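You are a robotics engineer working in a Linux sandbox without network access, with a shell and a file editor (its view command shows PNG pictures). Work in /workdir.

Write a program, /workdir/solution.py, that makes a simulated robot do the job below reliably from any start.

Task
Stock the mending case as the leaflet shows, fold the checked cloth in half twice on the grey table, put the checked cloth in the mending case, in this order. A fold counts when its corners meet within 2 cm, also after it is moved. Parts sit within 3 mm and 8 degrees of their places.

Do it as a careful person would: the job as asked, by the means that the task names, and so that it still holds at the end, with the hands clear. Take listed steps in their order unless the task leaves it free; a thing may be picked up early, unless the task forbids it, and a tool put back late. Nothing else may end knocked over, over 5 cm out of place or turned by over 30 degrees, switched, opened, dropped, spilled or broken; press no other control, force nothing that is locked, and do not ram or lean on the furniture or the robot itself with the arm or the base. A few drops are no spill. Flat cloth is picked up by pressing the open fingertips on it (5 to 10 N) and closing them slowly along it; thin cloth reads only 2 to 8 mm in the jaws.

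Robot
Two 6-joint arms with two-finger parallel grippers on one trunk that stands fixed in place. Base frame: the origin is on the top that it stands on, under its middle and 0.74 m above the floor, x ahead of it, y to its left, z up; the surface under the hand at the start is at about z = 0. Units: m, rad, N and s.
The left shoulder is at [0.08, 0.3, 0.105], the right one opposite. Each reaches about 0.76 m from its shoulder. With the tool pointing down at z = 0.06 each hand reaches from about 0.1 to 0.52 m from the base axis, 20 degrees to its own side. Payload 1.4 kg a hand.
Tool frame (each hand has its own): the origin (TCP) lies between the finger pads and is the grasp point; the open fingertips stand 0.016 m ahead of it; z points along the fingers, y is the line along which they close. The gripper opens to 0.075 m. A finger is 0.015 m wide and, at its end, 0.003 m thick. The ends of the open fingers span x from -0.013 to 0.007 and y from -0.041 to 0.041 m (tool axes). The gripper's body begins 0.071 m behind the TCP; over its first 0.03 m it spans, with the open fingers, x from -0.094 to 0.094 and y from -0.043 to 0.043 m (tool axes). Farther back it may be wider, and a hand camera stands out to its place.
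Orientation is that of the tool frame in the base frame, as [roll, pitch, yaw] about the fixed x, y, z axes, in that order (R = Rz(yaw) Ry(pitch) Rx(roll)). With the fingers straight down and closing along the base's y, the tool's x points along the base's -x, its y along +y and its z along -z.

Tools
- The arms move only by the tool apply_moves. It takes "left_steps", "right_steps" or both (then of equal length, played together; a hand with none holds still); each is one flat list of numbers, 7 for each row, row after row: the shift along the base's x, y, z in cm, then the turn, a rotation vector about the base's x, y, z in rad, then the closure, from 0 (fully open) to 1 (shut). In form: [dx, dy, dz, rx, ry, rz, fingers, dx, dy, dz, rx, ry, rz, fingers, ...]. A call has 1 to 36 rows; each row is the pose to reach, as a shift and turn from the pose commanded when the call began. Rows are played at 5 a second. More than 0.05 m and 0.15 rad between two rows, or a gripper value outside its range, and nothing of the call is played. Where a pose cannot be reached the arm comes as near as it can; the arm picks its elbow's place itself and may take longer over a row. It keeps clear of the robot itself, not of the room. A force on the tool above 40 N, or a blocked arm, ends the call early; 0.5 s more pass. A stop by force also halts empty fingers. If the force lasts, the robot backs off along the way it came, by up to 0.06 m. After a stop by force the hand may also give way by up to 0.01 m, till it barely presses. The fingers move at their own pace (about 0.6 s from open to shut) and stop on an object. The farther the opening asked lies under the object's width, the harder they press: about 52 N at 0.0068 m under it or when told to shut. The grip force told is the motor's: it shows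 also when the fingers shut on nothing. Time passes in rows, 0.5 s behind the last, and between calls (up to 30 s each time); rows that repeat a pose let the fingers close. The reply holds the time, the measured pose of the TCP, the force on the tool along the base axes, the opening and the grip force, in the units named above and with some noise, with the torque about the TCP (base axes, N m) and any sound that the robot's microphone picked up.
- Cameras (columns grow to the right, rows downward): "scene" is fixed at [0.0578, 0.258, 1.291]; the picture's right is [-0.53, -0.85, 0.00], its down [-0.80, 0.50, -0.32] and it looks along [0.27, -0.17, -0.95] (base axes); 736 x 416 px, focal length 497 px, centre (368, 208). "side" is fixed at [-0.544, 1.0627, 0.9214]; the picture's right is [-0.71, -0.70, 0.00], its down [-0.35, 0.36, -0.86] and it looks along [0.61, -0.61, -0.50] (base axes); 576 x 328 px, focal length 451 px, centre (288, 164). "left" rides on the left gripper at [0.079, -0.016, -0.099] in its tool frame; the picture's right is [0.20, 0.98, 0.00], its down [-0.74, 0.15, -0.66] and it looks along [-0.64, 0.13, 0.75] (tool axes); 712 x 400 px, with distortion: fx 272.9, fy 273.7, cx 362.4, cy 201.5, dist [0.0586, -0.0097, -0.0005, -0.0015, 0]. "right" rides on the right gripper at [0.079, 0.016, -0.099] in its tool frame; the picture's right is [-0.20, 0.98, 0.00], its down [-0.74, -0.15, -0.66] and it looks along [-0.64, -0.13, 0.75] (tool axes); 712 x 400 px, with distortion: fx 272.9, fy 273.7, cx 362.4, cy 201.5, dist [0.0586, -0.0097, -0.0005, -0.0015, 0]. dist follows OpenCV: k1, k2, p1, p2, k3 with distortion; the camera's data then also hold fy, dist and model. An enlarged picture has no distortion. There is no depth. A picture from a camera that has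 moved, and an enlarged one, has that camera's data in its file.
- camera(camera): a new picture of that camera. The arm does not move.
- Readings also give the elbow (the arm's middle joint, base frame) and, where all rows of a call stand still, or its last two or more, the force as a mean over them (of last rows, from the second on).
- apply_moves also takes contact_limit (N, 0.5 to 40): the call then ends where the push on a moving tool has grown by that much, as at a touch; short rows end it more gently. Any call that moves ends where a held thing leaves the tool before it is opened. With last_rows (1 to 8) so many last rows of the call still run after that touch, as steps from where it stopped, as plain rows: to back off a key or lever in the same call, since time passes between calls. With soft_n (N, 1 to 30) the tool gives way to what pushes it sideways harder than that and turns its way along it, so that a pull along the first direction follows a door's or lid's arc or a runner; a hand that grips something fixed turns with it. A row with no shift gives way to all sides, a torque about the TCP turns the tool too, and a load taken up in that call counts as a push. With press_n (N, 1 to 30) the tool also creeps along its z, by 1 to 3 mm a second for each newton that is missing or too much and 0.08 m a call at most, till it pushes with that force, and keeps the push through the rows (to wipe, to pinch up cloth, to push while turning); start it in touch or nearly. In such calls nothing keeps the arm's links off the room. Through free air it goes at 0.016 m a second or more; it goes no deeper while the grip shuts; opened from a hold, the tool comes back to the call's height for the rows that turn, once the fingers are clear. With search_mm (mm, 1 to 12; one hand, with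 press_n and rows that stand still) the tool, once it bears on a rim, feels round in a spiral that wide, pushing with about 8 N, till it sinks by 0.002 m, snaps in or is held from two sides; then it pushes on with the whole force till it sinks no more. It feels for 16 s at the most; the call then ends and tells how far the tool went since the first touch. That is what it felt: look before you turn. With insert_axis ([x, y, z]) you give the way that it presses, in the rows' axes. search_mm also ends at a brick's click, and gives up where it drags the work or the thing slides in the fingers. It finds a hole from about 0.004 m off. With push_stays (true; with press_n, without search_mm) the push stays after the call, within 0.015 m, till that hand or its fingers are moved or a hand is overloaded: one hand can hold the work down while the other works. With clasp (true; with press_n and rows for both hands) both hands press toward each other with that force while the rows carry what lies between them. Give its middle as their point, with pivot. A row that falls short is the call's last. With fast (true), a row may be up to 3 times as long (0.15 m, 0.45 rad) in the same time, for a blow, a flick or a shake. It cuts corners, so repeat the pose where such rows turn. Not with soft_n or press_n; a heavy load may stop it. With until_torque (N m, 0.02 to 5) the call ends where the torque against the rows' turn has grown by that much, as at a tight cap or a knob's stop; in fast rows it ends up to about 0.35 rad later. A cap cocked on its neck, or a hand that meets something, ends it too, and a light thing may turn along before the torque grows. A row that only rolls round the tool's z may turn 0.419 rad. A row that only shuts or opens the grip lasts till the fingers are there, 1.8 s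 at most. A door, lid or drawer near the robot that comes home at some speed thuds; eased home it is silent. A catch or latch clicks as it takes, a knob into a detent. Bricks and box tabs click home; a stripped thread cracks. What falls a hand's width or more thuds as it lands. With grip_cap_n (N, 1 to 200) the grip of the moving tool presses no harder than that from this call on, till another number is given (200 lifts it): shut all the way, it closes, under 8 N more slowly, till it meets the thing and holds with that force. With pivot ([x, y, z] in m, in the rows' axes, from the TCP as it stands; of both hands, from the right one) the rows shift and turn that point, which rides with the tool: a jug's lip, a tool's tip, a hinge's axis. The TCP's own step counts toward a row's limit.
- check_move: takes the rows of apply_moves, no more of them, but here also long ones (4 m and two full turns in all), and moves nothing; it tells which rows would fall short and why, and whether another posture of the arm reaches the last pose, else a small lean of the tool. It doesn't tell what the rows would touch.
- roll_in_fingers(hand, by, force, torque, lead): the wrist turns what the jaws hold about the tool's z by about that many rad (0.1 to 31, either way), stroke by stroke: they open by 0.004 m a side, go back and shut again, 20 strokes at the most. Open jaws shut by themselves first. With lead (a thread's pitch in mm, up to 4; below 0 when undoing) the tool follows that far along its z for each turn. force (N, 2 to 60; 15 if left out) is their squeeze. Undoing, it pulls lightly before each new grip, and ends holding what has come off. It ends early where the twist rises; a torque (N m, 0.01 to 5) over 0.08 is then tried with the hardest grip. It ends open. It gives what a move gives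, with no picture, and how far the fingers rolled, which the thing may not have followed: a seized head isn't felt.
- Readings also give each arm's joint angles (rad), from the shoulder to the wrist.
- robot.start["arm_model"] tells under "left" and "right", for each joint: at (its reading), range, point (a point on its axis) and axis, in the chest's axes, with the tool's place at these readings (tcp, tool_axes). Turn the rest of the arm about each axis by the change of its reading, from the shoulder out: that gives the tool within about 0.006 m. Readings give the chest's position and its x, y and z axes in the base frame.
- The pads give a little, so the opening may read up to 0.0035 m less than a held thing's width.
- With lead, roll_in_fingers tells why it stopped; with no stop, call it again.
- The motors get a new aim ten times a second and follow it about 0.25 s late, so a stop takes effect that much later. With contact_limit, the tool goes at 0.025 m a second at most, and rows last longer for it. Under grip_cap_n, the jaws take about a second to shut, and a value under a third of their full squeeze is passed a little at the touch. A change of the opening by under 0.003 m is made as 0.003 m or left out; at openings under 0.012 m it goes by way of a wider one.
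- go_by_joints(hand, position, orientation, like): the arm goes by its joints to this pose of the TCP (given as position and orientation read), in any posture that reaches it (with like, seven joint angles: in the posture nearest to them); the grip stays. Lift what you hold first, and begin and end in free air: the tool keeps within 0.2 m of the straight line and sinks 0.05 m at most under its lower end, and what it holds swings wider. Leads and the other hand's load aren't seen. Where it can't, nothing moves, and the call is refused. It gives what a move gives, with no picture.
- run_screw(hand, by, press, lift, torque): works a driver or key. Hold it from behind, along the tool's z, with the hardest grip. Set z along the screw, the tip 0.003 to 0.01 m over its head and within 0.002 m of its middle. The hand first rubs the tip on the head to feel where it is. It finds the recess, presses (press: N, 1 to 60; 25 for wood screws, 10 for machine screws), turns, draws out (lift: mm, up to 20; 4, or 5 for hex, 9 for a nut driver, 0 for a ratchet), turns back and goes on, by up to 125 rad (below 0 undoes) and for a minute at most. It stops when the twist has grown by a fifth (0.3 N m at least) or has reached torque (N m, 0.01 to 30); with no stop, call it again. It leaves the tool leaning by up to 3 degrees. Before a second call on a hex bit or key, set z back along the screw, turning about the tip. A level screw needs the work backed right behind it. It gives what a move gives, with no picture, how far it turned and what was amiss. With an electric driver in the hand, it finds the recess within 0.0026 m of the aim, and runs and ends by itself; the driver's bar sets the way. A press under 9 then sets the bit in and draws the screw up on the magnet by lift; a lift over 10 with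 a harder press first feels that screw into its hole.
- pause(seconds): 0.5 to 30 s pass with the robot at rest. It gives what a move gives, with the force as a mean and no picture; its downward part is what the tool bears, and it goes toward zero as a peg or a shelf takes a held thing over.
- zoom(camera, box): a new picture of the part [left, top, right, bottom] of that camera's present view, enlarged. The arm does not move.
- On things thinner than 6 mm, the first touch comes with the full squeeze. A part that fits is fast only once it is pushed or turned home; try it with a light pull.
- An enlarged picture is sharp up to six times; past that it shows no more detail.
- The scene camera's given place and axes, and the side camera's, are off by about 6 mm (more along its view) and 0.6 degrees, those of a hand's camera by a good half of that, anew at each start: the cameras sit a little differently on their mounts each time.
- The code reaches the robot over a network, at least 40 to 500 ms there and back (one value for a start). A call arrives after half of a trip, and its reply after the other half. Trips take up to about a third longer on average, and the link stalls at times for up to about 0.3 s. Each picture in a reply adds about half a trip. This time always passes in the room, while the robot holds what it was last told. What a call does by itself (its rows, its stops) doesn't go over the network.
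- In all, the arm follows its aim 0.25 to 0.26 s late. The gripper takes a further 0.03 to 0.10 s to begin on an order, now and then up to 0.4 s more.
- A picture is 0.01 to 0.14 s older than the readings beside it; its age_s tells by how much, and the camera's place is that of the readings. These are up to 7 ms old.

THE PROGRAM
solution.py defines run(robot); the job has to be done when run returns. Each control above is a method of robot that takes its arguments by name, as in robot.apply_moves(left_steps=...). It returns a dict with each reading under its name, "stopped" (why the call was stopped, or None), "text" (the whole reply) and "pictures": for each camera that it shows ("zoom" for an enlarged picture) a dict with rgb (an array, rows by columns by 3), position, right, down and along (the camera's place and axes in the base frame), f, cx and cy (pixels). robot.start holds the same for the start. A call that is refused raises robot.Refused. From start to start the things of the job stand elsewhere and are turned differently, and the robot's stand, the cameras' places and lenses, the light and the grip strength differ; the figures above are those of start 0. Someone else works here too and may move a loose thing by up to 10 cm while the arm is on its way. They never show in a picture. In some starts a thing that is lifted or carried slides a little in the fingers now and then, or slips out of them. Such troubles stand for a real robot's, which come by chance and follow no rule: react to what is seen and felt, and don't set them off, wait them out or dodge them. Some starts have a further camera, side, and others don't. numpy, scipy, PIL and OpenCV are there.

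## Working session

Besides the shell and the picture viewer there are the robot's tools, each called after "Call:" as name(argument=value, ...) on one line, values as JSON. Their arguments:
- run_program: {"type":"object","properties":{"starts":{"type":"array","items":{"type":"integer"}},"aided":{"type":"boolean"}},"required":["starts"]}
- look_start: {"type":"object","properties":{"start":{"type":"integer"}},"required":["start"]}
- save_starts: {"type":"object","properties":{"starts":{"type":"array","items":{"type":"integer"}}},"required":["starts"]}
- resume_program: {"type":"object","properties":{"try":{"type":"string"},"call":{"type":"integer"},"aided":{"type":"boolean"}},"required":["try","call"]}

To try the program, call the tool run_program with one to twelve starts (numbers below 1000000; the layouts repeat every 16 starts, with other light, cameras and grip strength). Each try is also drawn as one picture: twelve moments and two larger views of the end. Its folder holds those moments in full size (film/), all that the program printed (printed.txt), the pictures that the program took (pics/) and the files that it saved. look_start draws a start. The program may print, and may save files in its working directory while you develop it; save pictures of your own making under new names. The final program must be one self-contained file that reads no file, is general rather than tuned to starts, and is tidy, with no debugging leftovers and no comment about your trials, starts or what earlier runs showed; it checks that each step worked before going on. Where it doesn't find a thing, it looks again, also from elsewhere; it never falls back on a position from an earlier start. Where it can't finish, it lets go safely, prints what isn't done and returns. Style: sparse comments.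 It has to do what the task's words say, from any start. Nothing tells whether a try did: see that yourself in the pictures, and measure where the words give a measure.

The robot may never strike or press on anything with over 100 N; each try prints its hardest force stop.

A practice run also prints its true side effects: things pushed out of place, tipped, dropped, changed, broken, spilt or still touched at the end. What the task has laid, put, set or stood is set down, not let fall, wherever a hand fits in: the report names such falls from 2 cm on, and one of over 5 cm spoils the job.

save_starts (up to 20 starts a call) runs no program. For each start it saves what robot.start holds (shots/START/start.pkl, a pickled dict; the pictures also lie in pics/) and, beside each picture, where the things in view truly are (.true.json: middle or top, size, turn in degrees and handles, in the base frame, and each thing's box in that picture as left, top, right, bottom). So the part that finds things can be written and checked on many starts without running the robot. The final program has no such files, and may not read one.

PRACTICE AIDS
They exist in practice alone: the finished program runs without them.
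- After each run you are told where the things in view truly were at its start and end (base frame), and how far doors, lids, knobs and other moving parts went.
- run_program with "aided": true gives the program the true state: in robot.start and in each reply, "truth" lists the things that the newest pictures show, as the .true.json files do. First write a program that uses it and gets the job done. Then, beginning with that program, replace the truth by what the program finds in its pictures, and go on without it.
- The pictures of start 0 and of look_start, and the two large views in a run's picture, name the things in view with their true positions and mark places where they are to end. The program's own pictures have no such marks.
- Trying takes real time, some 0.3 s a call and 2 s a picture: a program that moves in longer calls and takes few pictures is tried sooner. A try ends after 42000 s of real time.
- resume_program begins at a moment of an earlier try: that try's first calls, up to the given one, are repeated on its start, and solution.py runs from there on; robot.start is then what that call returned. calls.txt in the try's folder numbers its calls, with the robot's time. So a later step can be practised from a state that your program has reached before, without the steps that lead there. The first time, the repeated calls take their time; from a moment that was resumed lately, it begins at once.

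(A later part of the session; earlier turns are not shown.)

Call:
run_program(starts=[648,649,650,651,652,653,654,655,656,657,658,659])

```text
start 648: the program ran to its end; ended at 952 s after 669 calls; force stops 0; side effects: none; picture: runs/218_start648/film.png
truly, at the start (base frame, m): cotton spool middle [0.224, -0.436, 0.017], turned 161.0 degrees; cotton spool middle [0.141, -0.548, 0.017], turned 29.0 degrees; cotton spool middle [0.245, -0.538, 0.017], turned 99.0 degrees; cotton spool middle [0.599, -0.375, 0.017], turned 159.0 degrees; cotton spool middle [0.349, -0.529, 0.017], turned -36.0 degrees; pin pot middle [0.399, -0.422, 0.013], turned 82.0 degrees; thimble middle [0.494, -0.403, 0.011], turned -43.0 degrees; needle tube middle [0.197, -0.478, 0.031], turned 24.0 degrees; tape measure middle [0.031, -0.447, 0.008], turned 172.0 degrees; checked cloth middle [0.335, 0.129, 0.001], its own corners [[0.145, 0.28, 0.002], [0.186, -0.051, 0.001], [0.516, -0.016, 0.001], [0.475, 0.315, 0.001]], 100% lying open; grey table top [0.298, -0.02, 0.0], turned -90.0 degrees; mending case top [0.391, -0.242, 0.005], turned -90.0 degrees; mending kit leaflet middle [0.611, 0.156, 0.143], turned -86.0 degrees; mending case middle [0.348, -0.242, 0.017], turned -90.0 degrees
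truly, at the end (base frame, m): cotton spool middle [0.211, -0.152, 0.028], turned -82.0 degrees; cotton spool middle [0.211, -0.197, 0.028], turned 89.0 degrees; cotton spool middle [0.211, -0.242, 0.028], turned 126.0 degrees; cotton spool middle [0.211, -0.287, 0.028], turned 99.0 degrees; cotton spool middle [0.212, -0.332, 0.028], turned 40.0 degrees; pin pot middle [0.253, -0.257, 0.018], turned 103.0 degrees; thimble middle [0.253, -0.151, 0.022], turned -7.0 degrees; needle tube middle [0.253, -0.2, 0.036], turned 110.0 degrees; tape measure middle [0.253, -0.326, 0.013], turned -54.0 degrees; checked cloth middle [0.396, -0.246, 0.01], its own corners [[0.311, -0.173, 0.013], [0.32, -0.162, 0.006], [0.322, -0.163, 0.008], [0.328, -0.162, 0.017]], 27% lying open; grey table top [0.298, -0.02, 0.0], turned -90.0 degrees; mending case top [0.391, -0.242, 0.005], turned -90.0 degrees; mending case middle [0.348, -0.242, 0.017], turned -90.0 degrees; mending kit leaflet middle [0.611, 0.156, 0.143], turned -86.0 degrees
Done.

start 649: the program ran to its end; ended at 1092 s after 648 calls; force stops 0; side effects: none; picture: runs/218_start649/film.png
truly, at the start (base frame, m): cotton spool middle [0.367, -0.557, 0.017], turned -92.0 degrees; cotton spool middle [0.422, -0.606, 0.017], turned 103.0 degrees; cotton spool middle [0.454, -0.67, 0.017], turned 170.0 degrees; cotton spool middle [0.14, -0.508, 0.017], turned 2.0 degrees; cotton spool middle [0.188, -0.489, 0.017], turned 12.0 degrees; pin pot middle [0.661, -0.443, 0.013], turned 84.0 degrees; thimble middle [0.395, -0.515, 0.011], turned 91.0 degrees; needle tube middle [0.45, -0.559, 0.031], turned -173.0 degrees; tape measure middle [0.298, -0.525, 0.008], turned -175.0 degrees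; checked cloth middle [0.336, 0.042, 0.001], its own corners [[0.105, 0.118, 0.002], [0.256, -0.179, 0.001], [0.555, -0.034, 0.001], [0.404, 0.264, 0.001]], 100% lying open; grey table top [0.348, -0.12, 0.0], turned -90.0 degrees; mending case top [0.441, -0.342, 0.005], turned -90.0 degrees; mending kit leaflet middle [0.66, 0.069, 0.143], turned -92.0 degrees; mending case middle [0.398, -0.342, 0.017], turned -90.0 degrees
truly, at the end (base frame, m): cotton spool middle [0.261, -0.252, 0.028], turned -51.0 degrees; cotton spool middle [0.262, -0.297, 0.028], turned 138.0 degrees; cotton spool middle [0.261, -0.342, 0.028], turned 158.0 degrees; cotton spool middle [0.261, -0.386, 0.028], turned 66.0 degrees; cotton spool middle [0.26, -0.432, 0.028], turned 12.0 degrees; pin pot middle [0.302, -0.358, 0.018], turned 114.0 degrees; thimble middle [0.303, -0.251, 0.022], turned 59.0 degrees; needle tube middle [0.303, -0.3, 0.036], turned -140.0 degrees; tape measure middle [0.303, -0.426, 0.013], turned -143.0 degrees; checked cloth middle [0.463, -0.354, 0.011], its own corners [[0.384, -0.264, 0.009], [0.397, -0.277, 0.006], [0.402, -0.275, 0.007], [0.396, -0.256, 0.007]], 27% lying open; grey table top [0.348, -0.12, 0.0], turned -90.0 degrees; mending case top [0.441, -0.342, 0.005], turned -90.0 degrees; mending case middle [0.398, -0.342, 0.017], turned -90.0 degrees; mending kit leaflet middle [0.66, 0.069, 0.143], turned -92.0 degrees
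Done.

start 650: the program ran to its end; ended at 939 s after 638 calls; force stops 0; side effects: none; picture: runs/218_start650/film.png
truly, at the start (base frame, m): cotton spool middle [0.123, -0.439, 0.017], turned -124.0 degrees; cotton spool middle [0.41, -0.429, 0.017], turned -116.0 degrees; cotton spool middle [0.235, -0.405, 0.017], turned 1.0 degrees; cotton spool middle [0.623, -0.323, 0.017], turned -165.0 degrees; cotton spool middle [0.309, -0.442, 0.017], turned -82.0 degrees; pin pot middle [0.337, -0.519, 0.013], turned -90.0 degrees; thimble middle [0.503, -0.441, 0.011], turned 87.0 degrees; needle tube middle [0.338, -0.589, 0.031], turned 54.0 degrees; tape measure middle [0.554, -0.508, 0.008], turned -115.0 degrees; checked cloth middle [0.332, 0.099, 0.001], its own corners [[0.164, 0.275, 0.002], [0.159, -0.059, 0.001], [0.492, -0.07, 0.001], [0.496, 0.264, 0.001]], 100% lying open; grey table top [0.348, -0.02, 0.0], turned -90.0 degrees; mending case top [0.441, -0.242, 0.005], turned -90.0 degrees; mending kit leaflet middle [0.666, 0.09, 0.143], turned -88.0 degrees; mending case middle [0.398, -0.242, 0.017], turned -90.0 degrees
truly, at the end (base frame, m): cotton spool middle [0.262, -0.152, 0.028], turned 56.0 degrees; cotton spool middle [0.262, -0.197, 0.028], turned -28.0 degrees; cotton spool middle [0.261, -0.242, 0.028], turned 26.0 degrees; cotton spool middle [0.261, -0.286, 0.028], turned -93.0 degrees; cotton spool middle [0.261, -0.332, 0.028], turned -60.0 degrees; pin pot middle [0.302, -0.258, 0.018], turned -62.0 degrees; thimble middle [0.304, -0.152, 0.022], turned 127.0 degrees; needle tube middle [0.303, -0.2, 0.036], turned 30.0 degrees; tape measure middle [0.303, -0.326, 0.013], turned -98.0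 degrees; checked cloth middle [0.46, -0.257, 0.01], its own corners [[0.373, -0.19, 0.015], [0.377, -0.18, 0.007], [0.38, -0.179, 0.008], [0.385, -0.182, 0.017]], 26% lying open; grey table top [0.348, -0.02, 0.0], turned -90.0 degrees; mending case top [0.441, -0.242, 0.005], turned -90.0 degrees
Done.

start 651: the program ran to its end; ended at 963 s after 642 calls; force stops 0; side effects: none; picture: runs/218_start651/film.png
truly, at the start (base frame, m): cotton spool middle [0.531, -0.618, 0.017], turned 7.0 degrees; cotton spool middle [0.054, -0.442, 0.017], turned -139.0 degrees; cotton spool middle [0.25, -0.578, 0.017], turned -179.0 degrees; cotton spool middle [0.106, -0.578, 0.017], turned 72.0 degrees; cotton spool middle [0.043, -0.569, 0.017], turned -162.0 degrees; pin pot middle [0.345, -0.66, 0.013], turned -10.0 degrees; thimble middle [0.105, -0.484, 0.011], turned 62.0 degrees; needle tube middle [0.322, -0.599, 0.031], turned 141.0 degrees; tape measure middle [0.41, -0.603, 0.008], turned 149.0 degrees; checked cloth middle [0.322, -0.073, 0.001], its own corners [[0.147, 0.096, 0.002], [0.156, -0.238, 0.001], [0.489, -0.235, 0.001], [0.479, 0.099, 0.001]], 100% lying open; grey table top [0.298, -0.17, 0.0], turned -90.0 degrees; mending case top [0.391, -0.392, 0.005], turned -90.0 degrees; mending case middle [0.348, -0.392, 0.017], turned -90.0 degrees; mending kit leaflet middle [0.611, -0.036, 0.143], turned -88.0 degrees
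truly, at the end (base frame, m): cotton spool middle [0.211, -0.302, 0.028], turned -31.0 degrees; cotton spool middle [0.212, -0.347, 0.028], turned 56.0 degrees; cotton spool middle [0.212, -0.392, 0.028], turned -172.0 degrees; cotton spool middle [0.211, -0.437, 0.028], turned 65.0 degrees; cotton spool middle [0.211, -0.481, 0.028], turned -85.0 degrees; pin pot middle [0.252, -0.407, 0.018], turned 41.0 degrees; thimble middle [0.254, -0.302, 0.022], turned 141.0 degrees; needle tube middle [0.253, -0.35, 0.036], turned 176.0 degrees; tape measure middle [0.252, -0.476, 0.013], turned -102.0 degrees; checked cloth middle [0.408, -0.407, 0.01], its own corners [[0.323, -0.332, 0.012], [0.332, -0.326, 0.006], [0.332, -0.324, 0.008], [0.336, -0.326, 0.016]], 26% lying open; grey table top [0.298, -0.17, 0.0], turned -90.0 degrees; mending case top [0.391, -0.392, 0.005], turned -90.0 degrees; mending kit leaflet middle [0.611, -0.036, 0.143], turned -88.0 degrees; mending case middle [0.348, -0.392, 0.017], turned -90.0 degrees
Done.

start 652: the program ran to its end; ended at 1180 s after 730 calls; force stops 0; side effects: none; picture: runs/218_start652/film.png
truly, at the start (base frame, m): cotton spool middle [0.262, -0.296, 0.017], turned -46.0 degrees; cotton spool middle [0.373, -0.397, 0.017], turned -142.0 degrees; cotton spool middle [0.131, -0.433, 0.017], turned -128.0 degrees; cotton spool middle [0.579, -0.356, 0.017], turned -25.0 degrees; cotton spool middle [0.436, -0.303, 0.017], turned 135.0 degrees; pin pot middle [0.485, -0.388, 0.013], turned 57.0 degrees; thimble middle [0.306, -0.489, 0.011], turned -143.0 degrees; needle tube middle [0.636, -0.378, 0.031], turned 104.0 degrees; tape measure middle [0.141, -0.214, 0.008], turned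 153.0 degrees; checked cloth middle [0.353, 0.18, 0.001], its own corners [[0.157, 0.325, 0.002], [0.21, -0.005, 0.001], [0.539, 0.041, 0.001], [0.487, 0.37, 0.001]], 100% lying open; grey table top [0.348, 0.08, 0.0], turned -90.0 degrees; mending case top [0.441, -0.142, 0.005], turned -90.0 degrees; mending case middle [0.398, -0.142, 0.017], turned -90.0 degrees; mending kit leaflet middle [0.664, 0.196, 0.143], turned -93.0 degrees
truly, at the end (base frame, m): cotton spool middle [0.261, -0.052, 0.028], turned 23.0 degrees; cotton spool middle [0.261, -0.097, 0.028], turned -54.0 degrees; cotton spool middle [0.261, -0.142, 0.028], turned -136.0 degrees; cotton spool middle [0.261, -0.187, 0.028], turned -10.0 degrees; cotton spool middle [0.261, -0.232, 0.028], turned 153.0 degrees; pin pot middle [0.302, -0.158, 0.018], turned 68.0 degrees; thimble middle [0.303, -0.051, 0.022], turned -7.0 degrees; needle tube middle [0.303, -0.1, 0.036], turned 149.0 degrees; tape measure middle [0.301, -0.227, 0.013], turned 151.0 degrees; checked cloth middle [0.462, -0.149, 0.009], its own corners [[0.386, -0.069, 0.015], [0.394, -0.066, 0.006], [0.395, -0.06, 0.008], [0.395, -0.052, 0.01]], 27% lying open; grey table top [0.348, 0.08, 0.0], turned -90.0 degrees; mending case top [0.441, -0.142, 0.005], turned -90.0 degrees; mending case middle [0.398, -0.142, 0.017], turned -90.0 degrees; mending kit leaflet middle [0.664, 0.196, 0.143], turned -93.0 degrees
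Done.

start 653: the program ran to its end; ended at 1006 s after 648 calls; force stops 0; side effects: none; picture: runs/218_start653/film.png
truly, at the start (base frame, m): cotton spool middle [0.056, -0.473, 0.017], turned -27.0 degrees; cotton spool middle [0.288, -0.62, 0.017], turned 107.0 degrees; cotton spool middle [0.468, -0.498, 0.017], turned 150.0 degrees; cotton spool middle [0.14, -0.47, 0.017], turned 128.0 degrees; cotton spool middle [0.198, -0.545, 0.017], turned -156.0 degrees; pin pot middle [0.396, -0.567, 0.013], turned 113.0 degrees; thimble middle [0.585, -0.343, 0.011], turned 150.0 degrees; needle tube middle [0.487, -0.581, 0.031], turned -117.0 degrees; tape measure middle [0.256, -0.475, 0.008], turned 70.0 degrees; checked cloth middle [0.334, 0.066, 0.001], its own corners [[0.168, 0.244, 0.002], [0.159, -0.089, 0.001], [0.491, -0.105, 0.001], [0.5, 0.229, 0.001]], 100% lying open; grey table top [0.298, -0.07, 0.0], turned -90.0 degrees; mending case top [0.391, -0.292, 0.005], turned -90.0 degrees; mending kit leaflet middle [0.613, 0.055, 0.143], turned -87.0 degrees; mending case middle [0.348, -0.292, 0.017], turned -90.0 degrees
truly, at the end (base frame, m): cotton spool middle [0.211, -0.202, 0.028], turned 84.0 degrees; cotton spool middle [0.212, -0.247, 0.028], turned 163.0 degrees; cotton spool middle [0.212, -0.292, 0.028], turned 115.0 degrees; cotton spool middle [0.211, -0.337, 0.028], turned 112.0 degrees; cotton spool middle [0.212, -0.382, 0.028], turned -84.0 degrees; pin pot middle [0.252, -0.307, 0.018], turned 147.0 degrees; thimble middle [0.254, -0.202, 0.022], turned 171.0 degrees; needle tube middle [0.253, -0.25, 0.036], turned -84.0 degrees; tape measure middle [0.251, -0.375, 0.013], turned 160.0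 degrees; checked cloth middle [0.397, -0.29, 0.01], its own corners [[0.307, -0.219, 0.01], [0.321, -0.205, 0.007], [0.326, -0.209, 0.008], [0.329, -0.203, 0.01]], 27% lying open; grey table top [0.298, -0.07, 0.0], turned -90.0 degrees; mending case top [0.391, -0.292, 0.005], turned -90.0 degrees; mending kit leaflet middle [0.613, 0.055, 0.143], turned -87.0 degrees; mending case middle [0.348, -0.292, 0.017], turned -90.0 degrees
Done.

start 654: the program ran to its end; ended at 1061 s after 737 calls; force stops 0; side effects: none; picture: runs/218_start654/film.png
truly, at the start (base frame, m): cotton spool middle [0.465, -0.314, 0.017], turned 29.0 degrees; cotton spool middle [0.592, -0.308, 0.017], turned -33.0 degrees; cotton spool middle [0.27, -0.454, 0.017], turned 60.0 degrees; cotton spool middle [0.146, -0.342, 0.017], turned 137.0 degrees; cotton spool middle [0.273, -0.372, 0.017], turned 65.0 degrees; pin pot middle [0.342, -0.43, 0.013], turned 57.0 degrees; thimble middle [0.162, -0.124, 0.011], turned 9.0 degrees; needle tube middle [0.473, -0.396, 0.031], turned -18.0 degrees; tape measure middle [0.331, -0.327, 0.008], turned -177.0 degrees; checked cloth middle [0.369, 0.211, 0.001], its own corners [[0.194, 0.38, 0.002], [0.203, 0.046, 0.001], [0.536, 0.049, 0.001], [0.526, 0.383, 0.001]], 100% lying open; grey table top [0.348, 0.08, 0.0], turned -90.0 degrees; mending case top [0.441, -0.142, 0.005], turned -90.0 degrees; mending case middle [0.398, -0.142, 0.017], turned -90.0 degrees; mending kit leaflet middle [0.674, 0.284, 0.143], turned -91.0 degrees
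truly, at the end (base frame, m): cotton spool middle [0.261, -0.051, 0.028], turned 104.0 degrees; cotton spool middle [0.261, -0.097, 0.028], turned 31.0 degrees; cotton spool middle [0.262, -0.142, 0.028], turned 18.0 degrees; cotton spool middle [0.261, -0.186, 0.028], turned -149.0 degrees; cotton spool middle [0.261, -0.232, 0.028], turned 102.0 degrees; pin pot middle [0.302, -0.157, 0.018], turned 85.0 degrees; thimble middle [0.303, -0.051, 0.022], turned -45.0 degrees; needle tube middle [0.303, -0.1, 0.036], turned 35.0 degrees; tape measure middle [0.302, -0.226, 0.013], turned -165.0 degrees; checked cloth middle [0.446, -0.167, 0.011], its own corners [[0.364, -0.09, 0.017], [0.367, -0.101, 0.006], [0.368, -0.091, 0.007], [0.371, -0.083, 0.015]], 26% lying open; grey table top [0.348, 0.08, 0.0], turned -90.0 degrees; mending case top [0.441, -0.142, 0.005], turned -90.0 degrees; mending case middle [0.398, -0.142, 0.017], turned -90.0 degrees
Done.

start 655: the program ran to its end; ended at 1123 s after 736 calls; force stops 0; side effects: none; picture: runs/218_start655/film.png
truly, at the start (base frame, m): cotton spool middle [0.34, -0.462, 0.017], turned 42.0 degrees; cotton spool middle [0.438, -0.356, 0.017], turned 110.0 degrees; cotton spool middle [0.577, -0.315, 0.017], turned -36.0 degrees; cotton spool middle [0.215, -0.371, 0.017], turned 172.0 degrees; cotton spool middle [0.581, -0.475, 0.017], turned 101.0 degrees; pin pot middle [0.191, -0.281, 0.013], turned -2.0 degrees; thimble middle [0.186, -0.18, 0.011], turned -105.0 degrees; needle tube middle [0.269, -0.467, 0.031], turned -115.0 degrees; tape measure middle [0.149, -0.461, 0.008], turned -81.0 degrees; checked cloth middle [0.335, 0.195, 0.001], its own corners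 [[0.136, 0.335, 0.002], [0.197, 0.007, 0.001], [0.525, 0.061, 0.001], [0.464, 0.389, 0.001]], 100% lying open; grey table top [0.348, 0.08, 0.0], turned -90.0 degrees; mending case top [0.441, -0.142, 0.005], turned -90.0 degrees; mending case middle [0.398, -0.142, 0.017], turned -90.0 degrees; mending kit leaflet middle [0.659, 0.2, 0.143], turned -88.0 degrees
truly, at the end (base frame, m): cotton spool middle [0.261, -0.051, 0.028], turned 128.0 degrees; cotton spool middle [0.261, -0.096, 0.028], turned -174.0 degrees; cotton spool middle [0.261, -0.142, 0.028], turned -18.0 degrees; cotton spool middle [0.26, -0.187, 0.028], turned -131.0 degrees; cotton spool middle [0.261, -0.232, 0.028], turned 107.0 degrees; pin pot middle [0.301, -0.158, 0.018], turned 23.0 degrees; thimble middle [0.303, -0.052, 0.022], turned -149.0 degrees; needle tube middle [0.303, -0.1, 0.036], turned -82.0 degrees; tape measure middle [0.301, -0.226, 0.013], turned -90.0 degrees; checked cloth middle [0.445, -0.151, 0.01], its own corners [[0.364, -0.081, 0.019], [0.363, -0.07, 0.006], [0.363, -0.069, 0.008], [0.379, -0.072, 0.018]], 26% lying open; grey table top [0.348, 0.08, 0.0], turned -90.0 degrees; mending case top [0.441, -0.142, 0.005], turned -90.0 degrees; mending case middle [0.398, -0.142, 0.017], turned -90.0 degrees
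Done.

start 656: the program ran to its end; ended at 1137 s after 672 calls; force stops 0; side effects: none; picture: runs/218_start656/film.png
truly, at the start (base frame, m): cotton spool middle [0.608, -0.289, 0.017], turned -85.0 degrees; cotton spool middle [0.57, -0.341, 0.017], turned -99.0 degrees; cotton spool middle [0.171, -0.197, 0.017], turned 55.0 degrees; cotton spool middle [0.337, -0.315, 0.017], turned 88.0 degrees; cotton spool middle [0.617, -0.213, 0.017], turned -111.0 degrees; pin pot middle [0.293, -0.381, 0.013], turned 149.0 degrees; thimble middle [0.333, -0.47, 0.011], turned -112.0 degrees; needle tube middle [0.398, -0.299, 0.031], turned 33.0 degrees; tape measure middle [0.475, -0.467, 0.008], turned -158.0 degrees; checked cloth middle [0.386, 0.232, 0.001], its own corners [[0.227, 0.417, 0.002], [0.205, 0.084, 0.001], [0.536, 0.055, 0.001], [0.559, 0.388, 0.001]], 100% lying open; grey table top [0.348, 0.08, 0.0], turned -90.0 degrees; mending case top [0.441, -0.142, 0.005], turned -90.0 degrees; mending case middle [0.398, -0.142, 0.017], turned -90.0 degrees; mending kit leaflet middle [0.647, 0.203, 0.143], turned -90.0 degrees
truly, at the end (base frame, m): cotton spool middle [0.262, -0.051, 0.028], turned -14.0 degrees; cotton spool middle [0.261, -0.097, 0.028], turned -24.0 degrees; cotton spool middle [0.262, -0.141, 0.028], turned 36.0 degrees; cotton spool middle [0.261, -0.187, 0.028], turned 112.0 degrees; cotton spool middle [0.262, -0.231, 0.028], turned -132.0 degrees; pin pot middle [0.302, -0.158, 0.018], turned 175.0 degrees; thimble middle [0.303, -0.051, 0.022], turned -107.0 degrees; needle tube middle [0.304, -0.1, 0.036], turned 72.0 degrees; tape measure middle [0.302, -0.226, 0.013], turned -137.0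 degrees; checked cloth middle [0.454, -0.153, 0.01], its own corners [[0.376, -0.077, 0.016], [0.378, -0.066, 0.007], [0.382, -0.062, 0.008], [0.387, -0.074, 0.015]], 26% lying open; grey table top [0.348, 0.08, 0.0], turned -90.0 degrees; mending case top [0.441, -0.142, 0.005], turned -90.0 degrees; mending case middle [0.398, -0.142, 0.017], turned -90.0 degrees
Done.

start 657: the program ran to its end; ended at 889 s after 615 calls; force stops 0; side effects: none; picture: runs/218_start657/film.png
truly, at the start (base frame, m): cotton spool middle [0.13, -0.549, 0.017], turned 121.0 degrees; cotton spool middle [0.202, -0.575, 0.017], turned -163.0 degrees; cotton spool middle [0.37, -0.457, 0.017], turned -91.0 degrees; cotton spool middle [0.022, -0.419, 0.017], turned 75.0 degrees; cotton spool middle [0.473, -0.537, 0.017], turned 107.0 degrees; pin pot middle [0.28, -0.479, 0.013], turned 41.0 degrees; thimble middle [0.557, -0.437, 0.011], turned 62.0 degrees; needle tube middle [0.431, -0.588, 0.031], turned 64.0 degrees; tape measure middle [0.617, -0.387, 0.008], turned 70.0 degrees; checked cloth middle [0.334, 0.078, 0.001], its own corners [[0.124, 0.201, 0.002], [0.21, -0.121, 0.001], [0.533, -0.041, 0.001], [0.446, 0.281, 0.001]], 100% lying open; grey table top [0.298, -0.07, 0.0], turned -90.0 degrees; mending case top [0.391, -0.292, 0.005], turned -90.0 degrees; mending case middle [0.348, -0.292, 0.017], turned -90.0 degrees; mending kit leaflet middle [0.614, 0.014, 0.143], turned -91.0 degrees
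truly, at the end (base frame, m): cotton spool middle [0.211, -0.202, 0.028], turned -165.0 degrees; cotton spool middle [0.211, -0.247, 0.028], turned -32.0 degrees; cotton spool middle [0.211, -0.292, 0.028], turned -85.0 degrees; cotton spool middle [0.211, -0.337, 0.028], turned 176.0 degrees; cotton spool middle [0.211, -0.383, 0.028], turned 148.0 degrees; pin pot middle [0.252, -0.307, 0.018], turned 77.0 degrees; thimble middle [0.254, -0.202, 0.022], turned 88.0 degrees; needle tube middle [0.253, -0.25, 0.036], turned 108.0 degrees; tape measure middle [0.253, -0.376, 0.013], turned 102.0 degrees; checked cloth middle [0.413, -0.307, 0.01], its own corners [[0.332, -0.233, 0.015], [0.335, -0.222, 0.007], [0.338, -0.222, 0.008], [0.344, -0.228, 0.014]], 27% lying open; grey table top [0.298, -0.07, 0.0], turned -90.0 degrees; mending case top [0.391, -0.292, 0.005], turned -90.0 degrees
Done.

start 658: the program ran to its end; ended at 1101 s after 645 calls; force stops 0; side effects: none; picture: runs/218_start658/film.png
truly, at the start (base frame, m): cotton spool middle [0.306, -0.59, 0.017], turned 42.0 degrees; cotton spool middle [0.118, -0.582, 0.017], turned -128.0 degrees; cotton spool middle [0.396, -0.587, 0.017], turned -150.0 degrees; cotton spool middle [-0.015, -0.398, 0.017], turned 23.0 degrees; cotton spool middle [0.114, -0.524, 0.017], turned 66.0 degrees; pin pot middle [0.403, -0.642, 0.013], turned 72.0 degrees; thimble middle [0.24, -0.616, 0.011], turned 137.0 degrees; needle tube middle [0.537, -0.478, 0.031], turned -17.0 degrees; tape measure middle [0.127, -0.659, 0.008], turned 171.0 degrees; checked cloth middle [0.277, -0.04, 0.001], its own corners [[0.059, 0.07, 0.002], [0.166, -0.246, 0.001], [0.483, -0.146, 0.001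], [0.377, 0.17, 0.001]], 100% lying open; grey table top [0.298, -0.17, 0.0], turned -90.0 degrees; mending case top [0.391, -0.392, 0.005], turned -90.0 degrees; mending case middle [0.348, -0.392, 0.017], turned -90.0 degrees; mending kit leaflet middle [0.613, -0.023, 0.143], turned -88.0 degrees
truly, at the end (base frame, m): cotton spool middle [0.212, -0.302, 0.028], turned 163.0 degrees; cotton spool middle [0.212, -0.347, 0.028], turned 17.0 degrees; cotton spool middle [0.211, -0.392, 0.028], turned -153.0 degrees; cotton spool middle [0.211, -0.437, 0.028], turned -142.0 degrees; cotton spool middle [0.212, -0.482, 0.028], turned 126.0 degrees; pin pot middle [0.253, -0.408, 0.018], turned 99.0 degrees; thimble middle [0.254, -0.302, 0.022], turned -161.0 degrees; needle tube middle [0.253, -0.35, 0.036], turned -27.0 degrees; tape measure middle [0.252, -0.476, 0.013], turned -16.0 degrees; checked cloth middle [0.398, -0.391, 0.01], its own corners [[0.319, -0.31, 0.014], [0.32, -0.315, 0.006], [0.321, -0.309, 0.007], [0.327, -0.31, 0.013]], 25% lying open; grey table top [0.298, -0.17, 0.0], turned -90.0 degrees; mending case top [0.391, -0.392, 0.005], turned -90.0 degrees; mending kit leaflet middle [0.613, -0.023, 0.143], turned -88.0 degrees; mending case middle [0.348, -0.392, 0.017], turned -90.0 degrees
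Done.

start 659: the program ran to its end; ended at 938 s after 637 calls; force stops 0; side effects: none; picture: runs/218_start659/film.png
truly, at the start (base frame, m): cotton spool middle [0.429, -0.584, 0.017], turned 102.0 degrees; cotton spool middle [0.557, -0.492, 0.017], turned -61.0 degrees; cotton spool middle [0.473, -0.566, 0.017], turned -85.0 degrees; cotton spool middle [-0.007, -0.446, 0.017], turned 120.0 degrees; cotton spool middle [0.31, -0.71, 0.017], turned 102.0 degrees; pin pot middle [0.603, -0.441, 0.013], turned -161.0 degrees; thimble middle [0.214, -0.69, 0.011], turned 23.0 degrees; needle tube middle [0.584, -0.56, 0.031], turned -131.0 degrees; tape measure middle [0.243, -0.606, 0.008], turned 13.0 degrees; checked cloth middle [0.323, -0.017, 0.001], its own corners [[0.105, 0.092, 0.002], [0.213, -0.224, 0.001], [0.529, -0.122, 0.001], [0.421, 0.194, 0.001]], 100% lying open; grey table top [0.298, -0.17, 0.0], turned -90.0 degrees; mending case top [0.391, -0.392, 0.005], turned -90.0 degrees; mending kit leaflet middle [0.614, 0.011, 0.143], turned -91.0 degrees; mending case middle [0.348, -0.392, 0.017], turned -90.0 degrees
truly, at the end (base frame, m): cotton spool middle [0.212, -0.302, 0.028], turned -143.0 degrees; cotton spool middle [0.211, -0.347, 0.028], turned -126.0 degrees; cotton spool middle [0.211, -0.392, 0.028], turned -130.0 degrees; cotton spool middle [0.211, -0.437, 0.028], turned 172.0 degrees; cotton spool middle [0.211, -0.482, 0.028], turned 56.0 degrees; pin pot middle [0.253, -0.409, 0.018], turned -132.0 degrees; thimble middle [0.253, -0.303, 0.022], turned 116.0 degrees; needle tube middle [0.253, -0.35, 0.036], turned -138.0 degrees; tape measure middle [0.253, -0.476, 0.013], turned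 -73.0 degrees; checked cloth middle [0.41, -0.404, 0.011], its own corners [[0.333, -0.325, 0.02], [0.334, -0.325, 0.006], [0.334, -0.322, 0.008], [0.345, -0.321, 0.011]], 26% lying open; grey table top [0.298, -0.17, 0.0], turned -90.0 degrees; mending case top [0.391, -0.392, 0.005], turned -90.0 degrees; mending case middle [0.348, -0.392, 0.017], turned -90.0 degrees
Done.
```

```bash
cd /workdir; grep -q '^218/' finals.txt || cat >> finals.txt <<'EOF'
218/648 311 -173 13 320 -162 6 322 -163 8 328 -162 17
218/649 384 -264 9 397 -277 6 402 -275 7 396 -256 7
218/650 373 -190 15 377 -180 7 380 -179 8 385 -182 17
218/651 323 -332 12 332 -326 6 332 -324 8 336 -326 16
218/652 386 -69 15 394 -66 6 395 -60 8 395 -52 10
218/653 307 -219 10 321 -205 7 326 -209 8 329 -203 10
218/654 364 -90 17 367 -101 6 368 -91 7 371 -83 15
218/655 364 -81 19 363 -70 6 363 -69 8 379 -72 18
218/656 376 -77 16 378 -66 7 382 -62 8 387 -74 15
218/657 332 -233 15 335 -222 7 338 -222 8 344 -228 14
218/658 319 -310 14 320 -315 6 321 -309 7 327 -310 13
218/659 333 -325 20 334 -325 6 334 -322 8 345 -321 11
EOF
python3 score.py 218; python3 - <<'EOF'
import numpy as np,itertools
L=lambda r:np.array([[float(v) for v in l.split()[1:]] for l in open('/workdir/finals.txt') if l.startswith(r)]).reshape(-1,4,3)
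M=lambda d:np.linalg.norm(d[...,:,None,:]-d[...,None,:,:],axis=-1).max((-1,-2))
for r in('217','218'):
    A=L(r); print(r,'c3-c0 x',(A[:,3]-A[:,0])[:,0].mean().round(1),'c2-c1 x',(A[:,2]-A[:,1])[:,0].mean().round(1),'c0-c1',np.median(A[:,0]-A[:,1],0))
A=np.vstack([L('217'),L('218')]); out=[]
for s,dx,dy in itertools.product((0,3,6,9),(-2,0,2,4),(-4,-2,0,2)):
    B=A.copy(); B[:,2:,0]-=s; B[:,[0,3]]+=[dx,dy,0]; m=M(B); out.append(((1/(1+np.exp((m-20)/1.2))).sum().round(1),(m<=20).sum(),s,dx,dy))
for s in(0,3,6,9): print([tuple(map(float,o)) for o in sorted(out,reverse=True) if o[2]==s][:3])
EOF
sed -n '/^def stripe_phase/,/^def \|^class /p' src/7_cloth.py; sed -n '/^def squeeze/,/^def \|^class /p' src/7_cloth.py; grep -n "CHECK\b.*=\|CLOTH\b.*=" src/*.py | head -3
```

```text
218/648 3D 20.6 flat 20.2 | 01 16 32 11 03 21 12 3 02 16 13 14 | c0-c1 [ -9. -11.   7.] c3-c2 [6. 1. 9.] c2-c1 [ 2. -1.  2.] FAIL
218/649 3D 21.2 flat 21.1 | 01 19 32 20 03 15 12 5 02 21 13 21 | c0-c1 [-13.  13.   3.] c3-c2 [-6. 19.  0.] c2-c1 [5. 2. 1.] FAIL
218/650 3D 14.8 flat 14.4 | 01 13 32 11 03 15 12 3 02 15 13 13 | c0-c1 [ -4. -10.   8.] c3-c2 [ 5. -3.  9.] c2-c1 [3. 1. 1.] OK
218/651 3D 14.9 flat 14.3 | 01 12 32 9 03 15 12 3 02 13 13 11 | c0-c1 [-9. -6.  6.] c3-c2 [ 4. -2.  8.] c2-c1 [0. 2. 2.] OK
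218/652 3D 19.9 flat 19.2 | 01 12 32 8 03 20 12 6 02 15 13 15 | c0-c1 [-8. -3.  9.] c3-c2 [0. 8. 2.] c2-c1 [1. 6. 2.] OK
218/653 3D 27.2 flat 27.2 | 01 20 32 7 03 27 12 6 02 22 13 9 | c0-c1 [-14. -14.   3.] c3-c2 [3. 6. 2.] c2-c1 [ 5. -4.  1.] FAIL
218/654 3D 20.5 flat 18.4 | 01 16 32 12 03 10 12 10 02 11 13 21 | c0-c1 [-3. 11. 11.] c3-c2 [3. 8. 8.] c2-c1 [ 1. 10.  1.] FAIL
218/655 3D 20.1 flat 17.5 | 01 17 32 19 03 18 12 2 02 16 13 20 | c0-c1 [  1. -11.  13.] c3-c2 [16. -3. 10.] c2-c1 [0. 1. 2.] FAIL
218/656 3D 18.0 flat 16.2 | 01 14 32 15 03 11 12 6 02 18 13 14 | c0-c1 [ -2. -11.   9.] c3-c2 [  5. -12.   7.] c2-c1 [4. 4. 1.] OK
218/657 3D 14.4 flat 13.0 | 01 14 32 10 03 13 12 3 02 14 13 13 | c0-c1 [ -3. -11.   8.] c3-c2 [ 6. -6.  6.] c2-c1 [3. 0. 1.] OK
218/658 3D 11.1 flat 8.6 | 01 9 32 9 03 8 12 6 02 7 13 11 | c0-c1 [-1.  5.  8.] c3-c2 [ 6. -1.  6.] c2-c1 [1. 6. 1.] OK
218/659 3D 15.5 flat 12.6 | 01 14 32 11 03 16 12 4 02 12 13 13 | c0-c1 [-1.  0. 14.] c3-c2 [11.  1.  3.] c2-c1 [0. 3. 2.] OK
217 c3-c0 x 13.0 c2-c1 x 1.8 c0-c1 [ 0. -9.  9.]
218 c3-c0 x 12.5 c2-c1 x 2.1 c0-c1 [-3.5 -8.   8. ]
[(13.9, 13.0, 0.0, 0.0, 0.0), (13.8, 14.0, 0.0, -2.0, 0.0), (13.8, 13.0, 0.0, -2.0, 2.0)]
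[(15.7, 16.0, 3.0, 0.0, 0.0), (15.6, 17.0, 3.0, 0.0, -2.0), (15.6, 16.0, 3.0, -2.0, 0.0)]
[(16.5, 17.0, 6.0, 0.0, 0.0), (16.3, 17.0, 6.0, 2.0, 0.0), (16.3, 17.0, 6.0, 0.0, 2.0)]
[(16.7, 17.0, 9.0, 0.0, 2.0), (16.6, 17.0, 9.0, 0.0, 0.0), (16.4, 16.0, 9.0, 2.0, 2.0)]
def stripe_phase(view, spot, along):
    """The phase at the spot of the stripes that cross this direction, as a unit complex number; 0 if none show."""
    offsets = grid(span(.046, .002), span(.022, .002))
    pixels = view.project(spot + offsets @ [along, np.cross(Z, along)])
    weights = np.exp(-norm(offsets / [.018, .009]) ** 2 / 2) * view.shows(pixels) + 1e-9
    shades = lookup(view.tints[1] - view.tints[0], pixels)
    turns, scales = grid(np.arange(-.8, .41, .04), np.arange(.8, 1.3, .04)).T
    waves = np.exp(1j * PI / CHECK * offsets @ (scales * [np.cos(turns), np.sin(turns)]))
    fits = weights * (shades - np.average(shades, weights=weights)) @ waves / weights.sum()
    best = fits[abs(fits).argmax()]
    return best / abs(best) if abs(best) > .04 else 0


# ----------------------------------------------------------------- folding

PEAK_FORCE, PIN_FORCE = 18, 3.5
T = {}  #D


def squeeze(rig, arms, posed, opening, shut=.001, cap=200):
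def squeeze(rig, arms, posed, opening, shut=.001, cap=200):
    """Shut the fingers slowly while the hands take the poses given for each opening."""
    openings = np.r_[np.linspace(opening, .012, 10)[1:], np.full(8, shut)]
    for _ in range(4):
        plans = {arm: ([posed(arm, max(each, .01)) for each in openings], openings) for arm in arms}
        try:
            return rig.play(plans, grip_cap_n=cap)
        except Stopped as stop:
            # Cloth that gives way between the fingers is reported as a lost hold.
            if 'left the tool' not in str(stop):
                raise
            openings = openings[openings <= max(shut, *(arm.gap for arm in arms))]


class Fold:
src/7_cloth.py:5:CLOTH, LAYER = .333, .00105
src/7_cloth.py:6:CHECK = CLOTH / 20
```

```bash
cd /workdir; sed -n '/STATE fold2/,$p' runs/214_start409/log.txt | grep -v " move \| check " | cut -c1-210 | head -30; cat > t242.py <<'EOF'
import sys,os,re,numpy as np
for r in sorted(os.listdir('runs')):
    if not re.match(sys.argv[1],r) or not os.path.exists(f'runs/{r}/log.txt'): continue
    t=open(f'runs/{r}/log.txt').read()
    if 'STATE fold2' not in t or 'NOTE overhang' not in t: continue
    i=t.index('STATE fold2'); L=[re.findall(r'cloth sheet.*max.*',t[:i])[-1]]+[l for l in t[i:].splitlines() if re.search('cloth sheet.*max| slide | now ',l)]
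    out=[]
    for l in L:
        m=re.search(r'@\S+ 3:(\S+) 2:(\S+) 1:(\S+) \| max (\d+)',l)
        if m: d=np.array(m[1].split(','),float); out.append('%s(%2.0f)M%s'%(m[1].rsplit(',',1)[0],np.linalg.norm(d[:2]),m[4]))
        elif ' now ' in l:
            C=np.array([[float(v) for v in w.split(',')] for w in l.split('|')[0].split() if w.count(',')==2]); out.append('%.0f'%np.linalg.norm((C[3]-C[0])[:2]))
        else: out.append('>')
    print(r.replace('_start','/'),*out)
EOF
python3 t242.py '21[346]_' | cut -c1-200; sed -n '/    def tows/,/^    def \|^def /p' src/7_cloth.py
```

```text
192 284s  STATE fold2
195 289s     view 62 scene follow_case
195 289s     case fit 373 377
195 289s  NOTE case moved 0.1388
204 314s  TIGHT l ['stow', 'arrange', 'slide', 'carry'] 77 [0.53 0.02 0.12] own 181 range 0.02
205 316s  slide [ 0.4201 -0.071   0.    ] -1.8853 left [ 0.28  0.07  0.47 -0.04] expect sheet [433. -68.] -1.53 [167. 177.] 0.92
209 323s     view 63 scene survey
209 323s  cloth sheet [431. -60.] -1.53 [166. 177.] 0.92 | @349,17 3:-3,5,1 2:1,4,-12 1:3,-1,-13 | max 16 0.029 0.27
209 323s  STATE slid
210 323s     view 64 scene follow_case
210 323s     case fit 224 230
210 323s  NOTE case moved 0.1256
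210 323s  NOTE overhang 262.6
216 331s     view 65 right pinch_peak
216 331s  NOTE peak depth 55.0
218 335s     view 66 right pinch_peak
218 335s  TIGHT r ['stow', 'draw_in', 'pinch_peak', 'follow'] 6 [ 0.58 -0.11  0.01] own 135 range 0.28
219 337s  TIGHT r ['stow', 'draw_in', 'pinch_peak', 'squeeze'] 11 [ 0.58 -0.1   0.01] own 144 range 0.34
221 341s     view 67 right pinch_peak
221 341s  cloth shut | @350,14 3:-2,6,0 2:3,4,-12 1:5,0,-13 | max 15 0.023 0.25
222 344s  GAP 4.1
223 344s     view 68 right pinch_peak
223 344s  cloth lifted | @356,9 3:-1,5,-1 2:4,4,-13 1:5,-1,-14 | max 15 0.057 0.24
224 344s     view 69 scene follow_case
224 344s     case fit 329 332
224 344s  NOTE case moved 0.1257
224 344s  NOTE pushed -0.0 False
226 348s     view 70 scene follow_case
226 348s     case fit 256 259
226 348s  NOTE case moved 0.1574
213/13 -5,0( 5)M7 > 1,4( 4)M6 9,3( 9)M9
213/2 -11,8(14)M21 > 11,10(15)M23 10,10(14)M23 > 12,11(16)M23
213/400 -11,11(16)M16 > 12,9(15)M16 17,4(17)M17 > 20,6(21)M20
213/401 -18,6(19)M19 > 10,15(18)M18 19,8(21)M20 > 18,11(21)M21
213/404 -10,5(11)M16 > 7,9(11)M16 10,8(13)M18
213/405 -13,1(13)M20 > 2,8( 8)M19 > 4,7( 8)M20 12,6(13)M26
213/406 -9,5(10)M10 > 7,8(11)M10 10,7(12)M16
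213/408 -5,8( 9)M13 > 8,4( 9)M13 14,6(15)M15
213/409 -6,6( 8)M19 > 6,6( 8)M19 10,5(11)M20
213/414 -44,1(44)M44 > 6,43(43)M43 14,43(45)M45
213/415 -8,-4( 9)M16 > 0,9( 9)M16 > 1,9( 9)M17 4,9(10)M17
214/2 -3,-5( 6)M9 > -3,5( 6)M9 3,5( 6)M7 > 6,6( 8)M11
214/400 4,0( 4)M10 > -1,-4( 4)M11 4,-6( 7)M11 > 7,-3( 8)M11
214/401 -27,0(27)M27 > 3,27(27)M27 14,27(30)M30
214/403 -2,8( 8)M10 > 9,0( 9)M10 14,-3(14)M14 > 15,-1(15)M15
214/404 -8,1( 8)M22 > 2,8( 8)M22 12,5(13)M20
214/405 -5,4( 6)M10 > 5,4( 6)M11 8,2( 8)M11
214/406 -14,8(16)M16 > 11,11(16)M16 14,9(17)M16
214/408 -10,-2(10)M11 > 1,10(10)M11 18,8(20)M21 > 18,13(22)M23
214/409 -1,-14(14)M16 > -3,5( 6)M16 7,7(10)M18
214/412 -32,0(32)M32 > 6,32(33)M33 15,26(30)M30
214/414 -12,0(12)M13 > 6,10(12)M13 12,8(14)M14
216/400 -5,1( 5)M10 > 2,5( 5)M11 6,6( 8)M15 > 7,4( 8)M14
216/401 -9,-9(13)M18 > -5,9(10)M18 2,11(11)M16 > 4,13(14)M20
216/404 -12,5(13)M16 > 7,10(12)M16 14,5(15)M18 > 14,8(16)M19
216/405 -12,-4(13)M21 > 10,11(15)M21 > 12,10(16)M20 18,7(19)M19
216/406 -12,-10(16)M19 > -7,14(16)M19 7,4( 8)M24
216/408 > > > >
216/409 -14,3(14)M15 > 4,14(15)M15 13,11(17)M17
216/412 -12,0(12)M24 > 5,13(14)M24 9,13(16)M22
216/415 -17,8(19)M19 > 11,15(19)M19 > 13,14(19)M20 16,14(21)M21
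    def tows(self, drift, turn):
        """Spots by which to tow the cloth so that friction turns it as asked, each with the drift that fits it.

        A long stretch of cloth that is pushed ahead of the spot would pleat.
        """
        middle = place(self.frame)
        rests, spots = (self.points(spare) - middle for spare in (-.01, -.035))
        drifts = drift + grid(span(.24, .01), span(.24, .01), [0])
        drags = unit(drifts[:, None] + turn * np.cross(Z, rests))
        force, moment = drags.mean(1), np.cross(rests, drags)[..., 2:].mean(1)
        off_line = abs(force @ np.cross(Z, spots).T - moment) / (norm(force)[:, None] + 1e-6)
        lead = unit(force) @ spots.T
        pushed = (unit(force) @ rests.T).max(1, keepdims=True) - lead
        misfit = norm(drifts - drift)[:, None] + 5 * off_line + .2 * abs(lead - .04) + 2 * np.maximum(pushed - .13, 0)
        return zip(misfit.min(0), middle + spots, drifts[misfit.argmin(0)])


def find_sheet(views, room, direction):
```

```bash
cd /workdir; cat > t243.py <<'EOF'
import sys,os,re,numpy as np,collections
S=collections.defaultdict(list)
for r in sorted(os.listdir('runs')):
    if not re.match(sys.argv[1],r) or not os.path.exists(f'runs/{r}/log.txt'): continue
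    t=open(f'runs/{r}/log.txt').read()
    if t.count('NOTE peak depth')!=1: continue
    k=0; first=None; hand=None
    for l in t[t.index('NOTE peak depth'):].splitlines():
        m=re.search(r'move r \d+\s+\[([^\]]+)\]',l)
        if m: hand=np.array(m[1].split(),float)
        m=re.search(r'cloth (\S+).*@(\S+) 3:(\S+) 2:(\S+) 1:(\S+) \| max (\d+)',l)
        if not m: continue
        c=np.array(m[2].split(','),float)
        if m[1]!='sheet': u=hand[:2]-c; h=np.arctan2(u[1],u[0])+np.pi/4
        R=np.array([[np.cos(h),np.sin(h)],[-np.sin(h),np.cos(h)]]); d=np.array([R@np.array(m[i].split(','),float)[:2] for i in(3,4,5)])
        if first is None: first=d
        S[(k,m[1])].append(np.r_[(d-first).ravel(),h]); k+=1
        if m[1]=='sheet': break
np.set_printoptions(precision=1,suppress=True,linewidth=200)
for k,v in sorted(S.items()): print(k,len(v),np.median(v,0))
EOF
python3 t243.py '21[346]_'; grep -n "WALL_TOP\b.*=\|CASE_SIDE\b.*=\|TRAY_MIDDLE.*=" src/*.py | head
```

```text
(0, 'shut') 33 [0. 0. 0. 0. 0. 0. 0.]
(1, 'lifted') 33 [ 0.  -0.  -0.   0.  -0.   0.1  0. ]
(2, 'laid') 33 [ 3.8 -0.9  3.3  0.1  0.3  1.9 -0.1]
(3, 'sheet') 33 [ 4.5 -0.9  3.8  0.2  0.3  1.9 -0.1]
src/2_vision.py:183:BOARD, WALL_TOP, TRAY_FLOOR = .011, .026, .005
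src/2_vision.py:184:CASE_FRONT, CASE_BACK, CASE_SIDE, TRAY_FRONT, WALL = -.023, .297, .117, .063, .006
src/2_vision.py:185:TRAY_MIDDLE = np.array([.18, 0, TRAY_FLOOR])
```

```bash
cd /workdir; python3 t175.py $(for s in 648 650 651 652 655 656 657 658 659; do echo 218/$s; done) $(for s in 637 638 639 641 642 643 644 645; do echo 217/$s; done) 2>&1 | tr -d "'," ; python3 t175.py 218/649 218/654 218/653 218/655 2>&1 | tr -d "',"; cat t175.py | head -14
```

```text
218/648 [601 610 615 620 621 622 626 627 632 633 644]
218/650 [583 591 596 602 603 604 608 609 613 614 626]
218/651 [590 598 603 608 609 610 615 616 620 621 632]
218/652 [637 646 651 656 657 658 662 663 667 668 680]
218/655 [631 640 645 650 651 652 656 657 661 662 674]
218/656 [622 630 635 641 642 643 647 648 652 653 664]
218/657 [557 566 571 576 577 578 583 584 588 589 600]
218/658 [585 593 598 603 605 606 610 611 615 616 627]
218/659 [581 590 595 600 601 602 606 607 611 612 624]
217/637 [565 573 579 584 585 586 590 591 595 596 608]
217/638 [626 635 640 645 646 647 653 654 658 659 670]
217/639 [628 636 651 665 670 676 677 678 682 683 694]
217/641 [582 591 596 601 602 603 607 608 613 614 625]
217/642 [566 575 580 585 586 587 591 592 604]
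217/643 [553 561 567 572 573 574 578 579 583 584 596]
217/644 [557 565 571 576 577 578 582 583 587 588 600]
217/645 [597 605 611 616 617 618 622 623 627 628 640]
218/649 [574 583 588 593 594 595 599 600 605 606 618]
218/654 [659 668 673 678 679 680 685 686 690 691 703]
218/653 [582 590 595 600 601 602 607 608 612 613 624]
218/655 [631 640 645 650 651 652 656 657 661 662 674]
"""final-build runs: right camera during fold 2 (before pinch, peek, first look, last pull, after stroke)"""
import sys,glob,cv2,json,numpy as np
rows=[]
def pics(run):
    fs=sorted(glob.glob(f'runs/{run.replace("/","_start")}/pics/*_zoom.png'),key=lambda f:int(f.split('/')[-1].split('_')[0]))
    J=[json.load(open(f[:-4]+'.json')) for f in fs]
    k=min(i for i,j in enumerate(J) if j['f']<330 and j['position'][2]<.13 and j['along'][1]<-.8 and j['position'][1]>.05 and j['position'][0]>.3 and i>len(J)*.6)
    return [f for f,j in list(zip(fs,J))[k:] if j['f']<330 and j['position'][2]<.25 and j['along'][1]>.85]
if __name__=='__main__':
  for run in sys.argv[1:]:
    P=pics(run); ims=[]; print(run,[f.split('/')[-1][:3] for f in P])
    for f in (P[0],P[1],P[3],P[-2],P[-1]):
        im=cv2.imread(f)[40:250,110:480]; im=cv2.resize(np.clip(im*(200/np.percentile(im,98)),0,255).astype(np.uint8),(380,216)); cv2.putText(im,run+' '+f.split('/')[-1][:3],(5,14),0,.45,(0,255,255),1); ims.append(im)
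    rows.append(np.hstack(ims))
```

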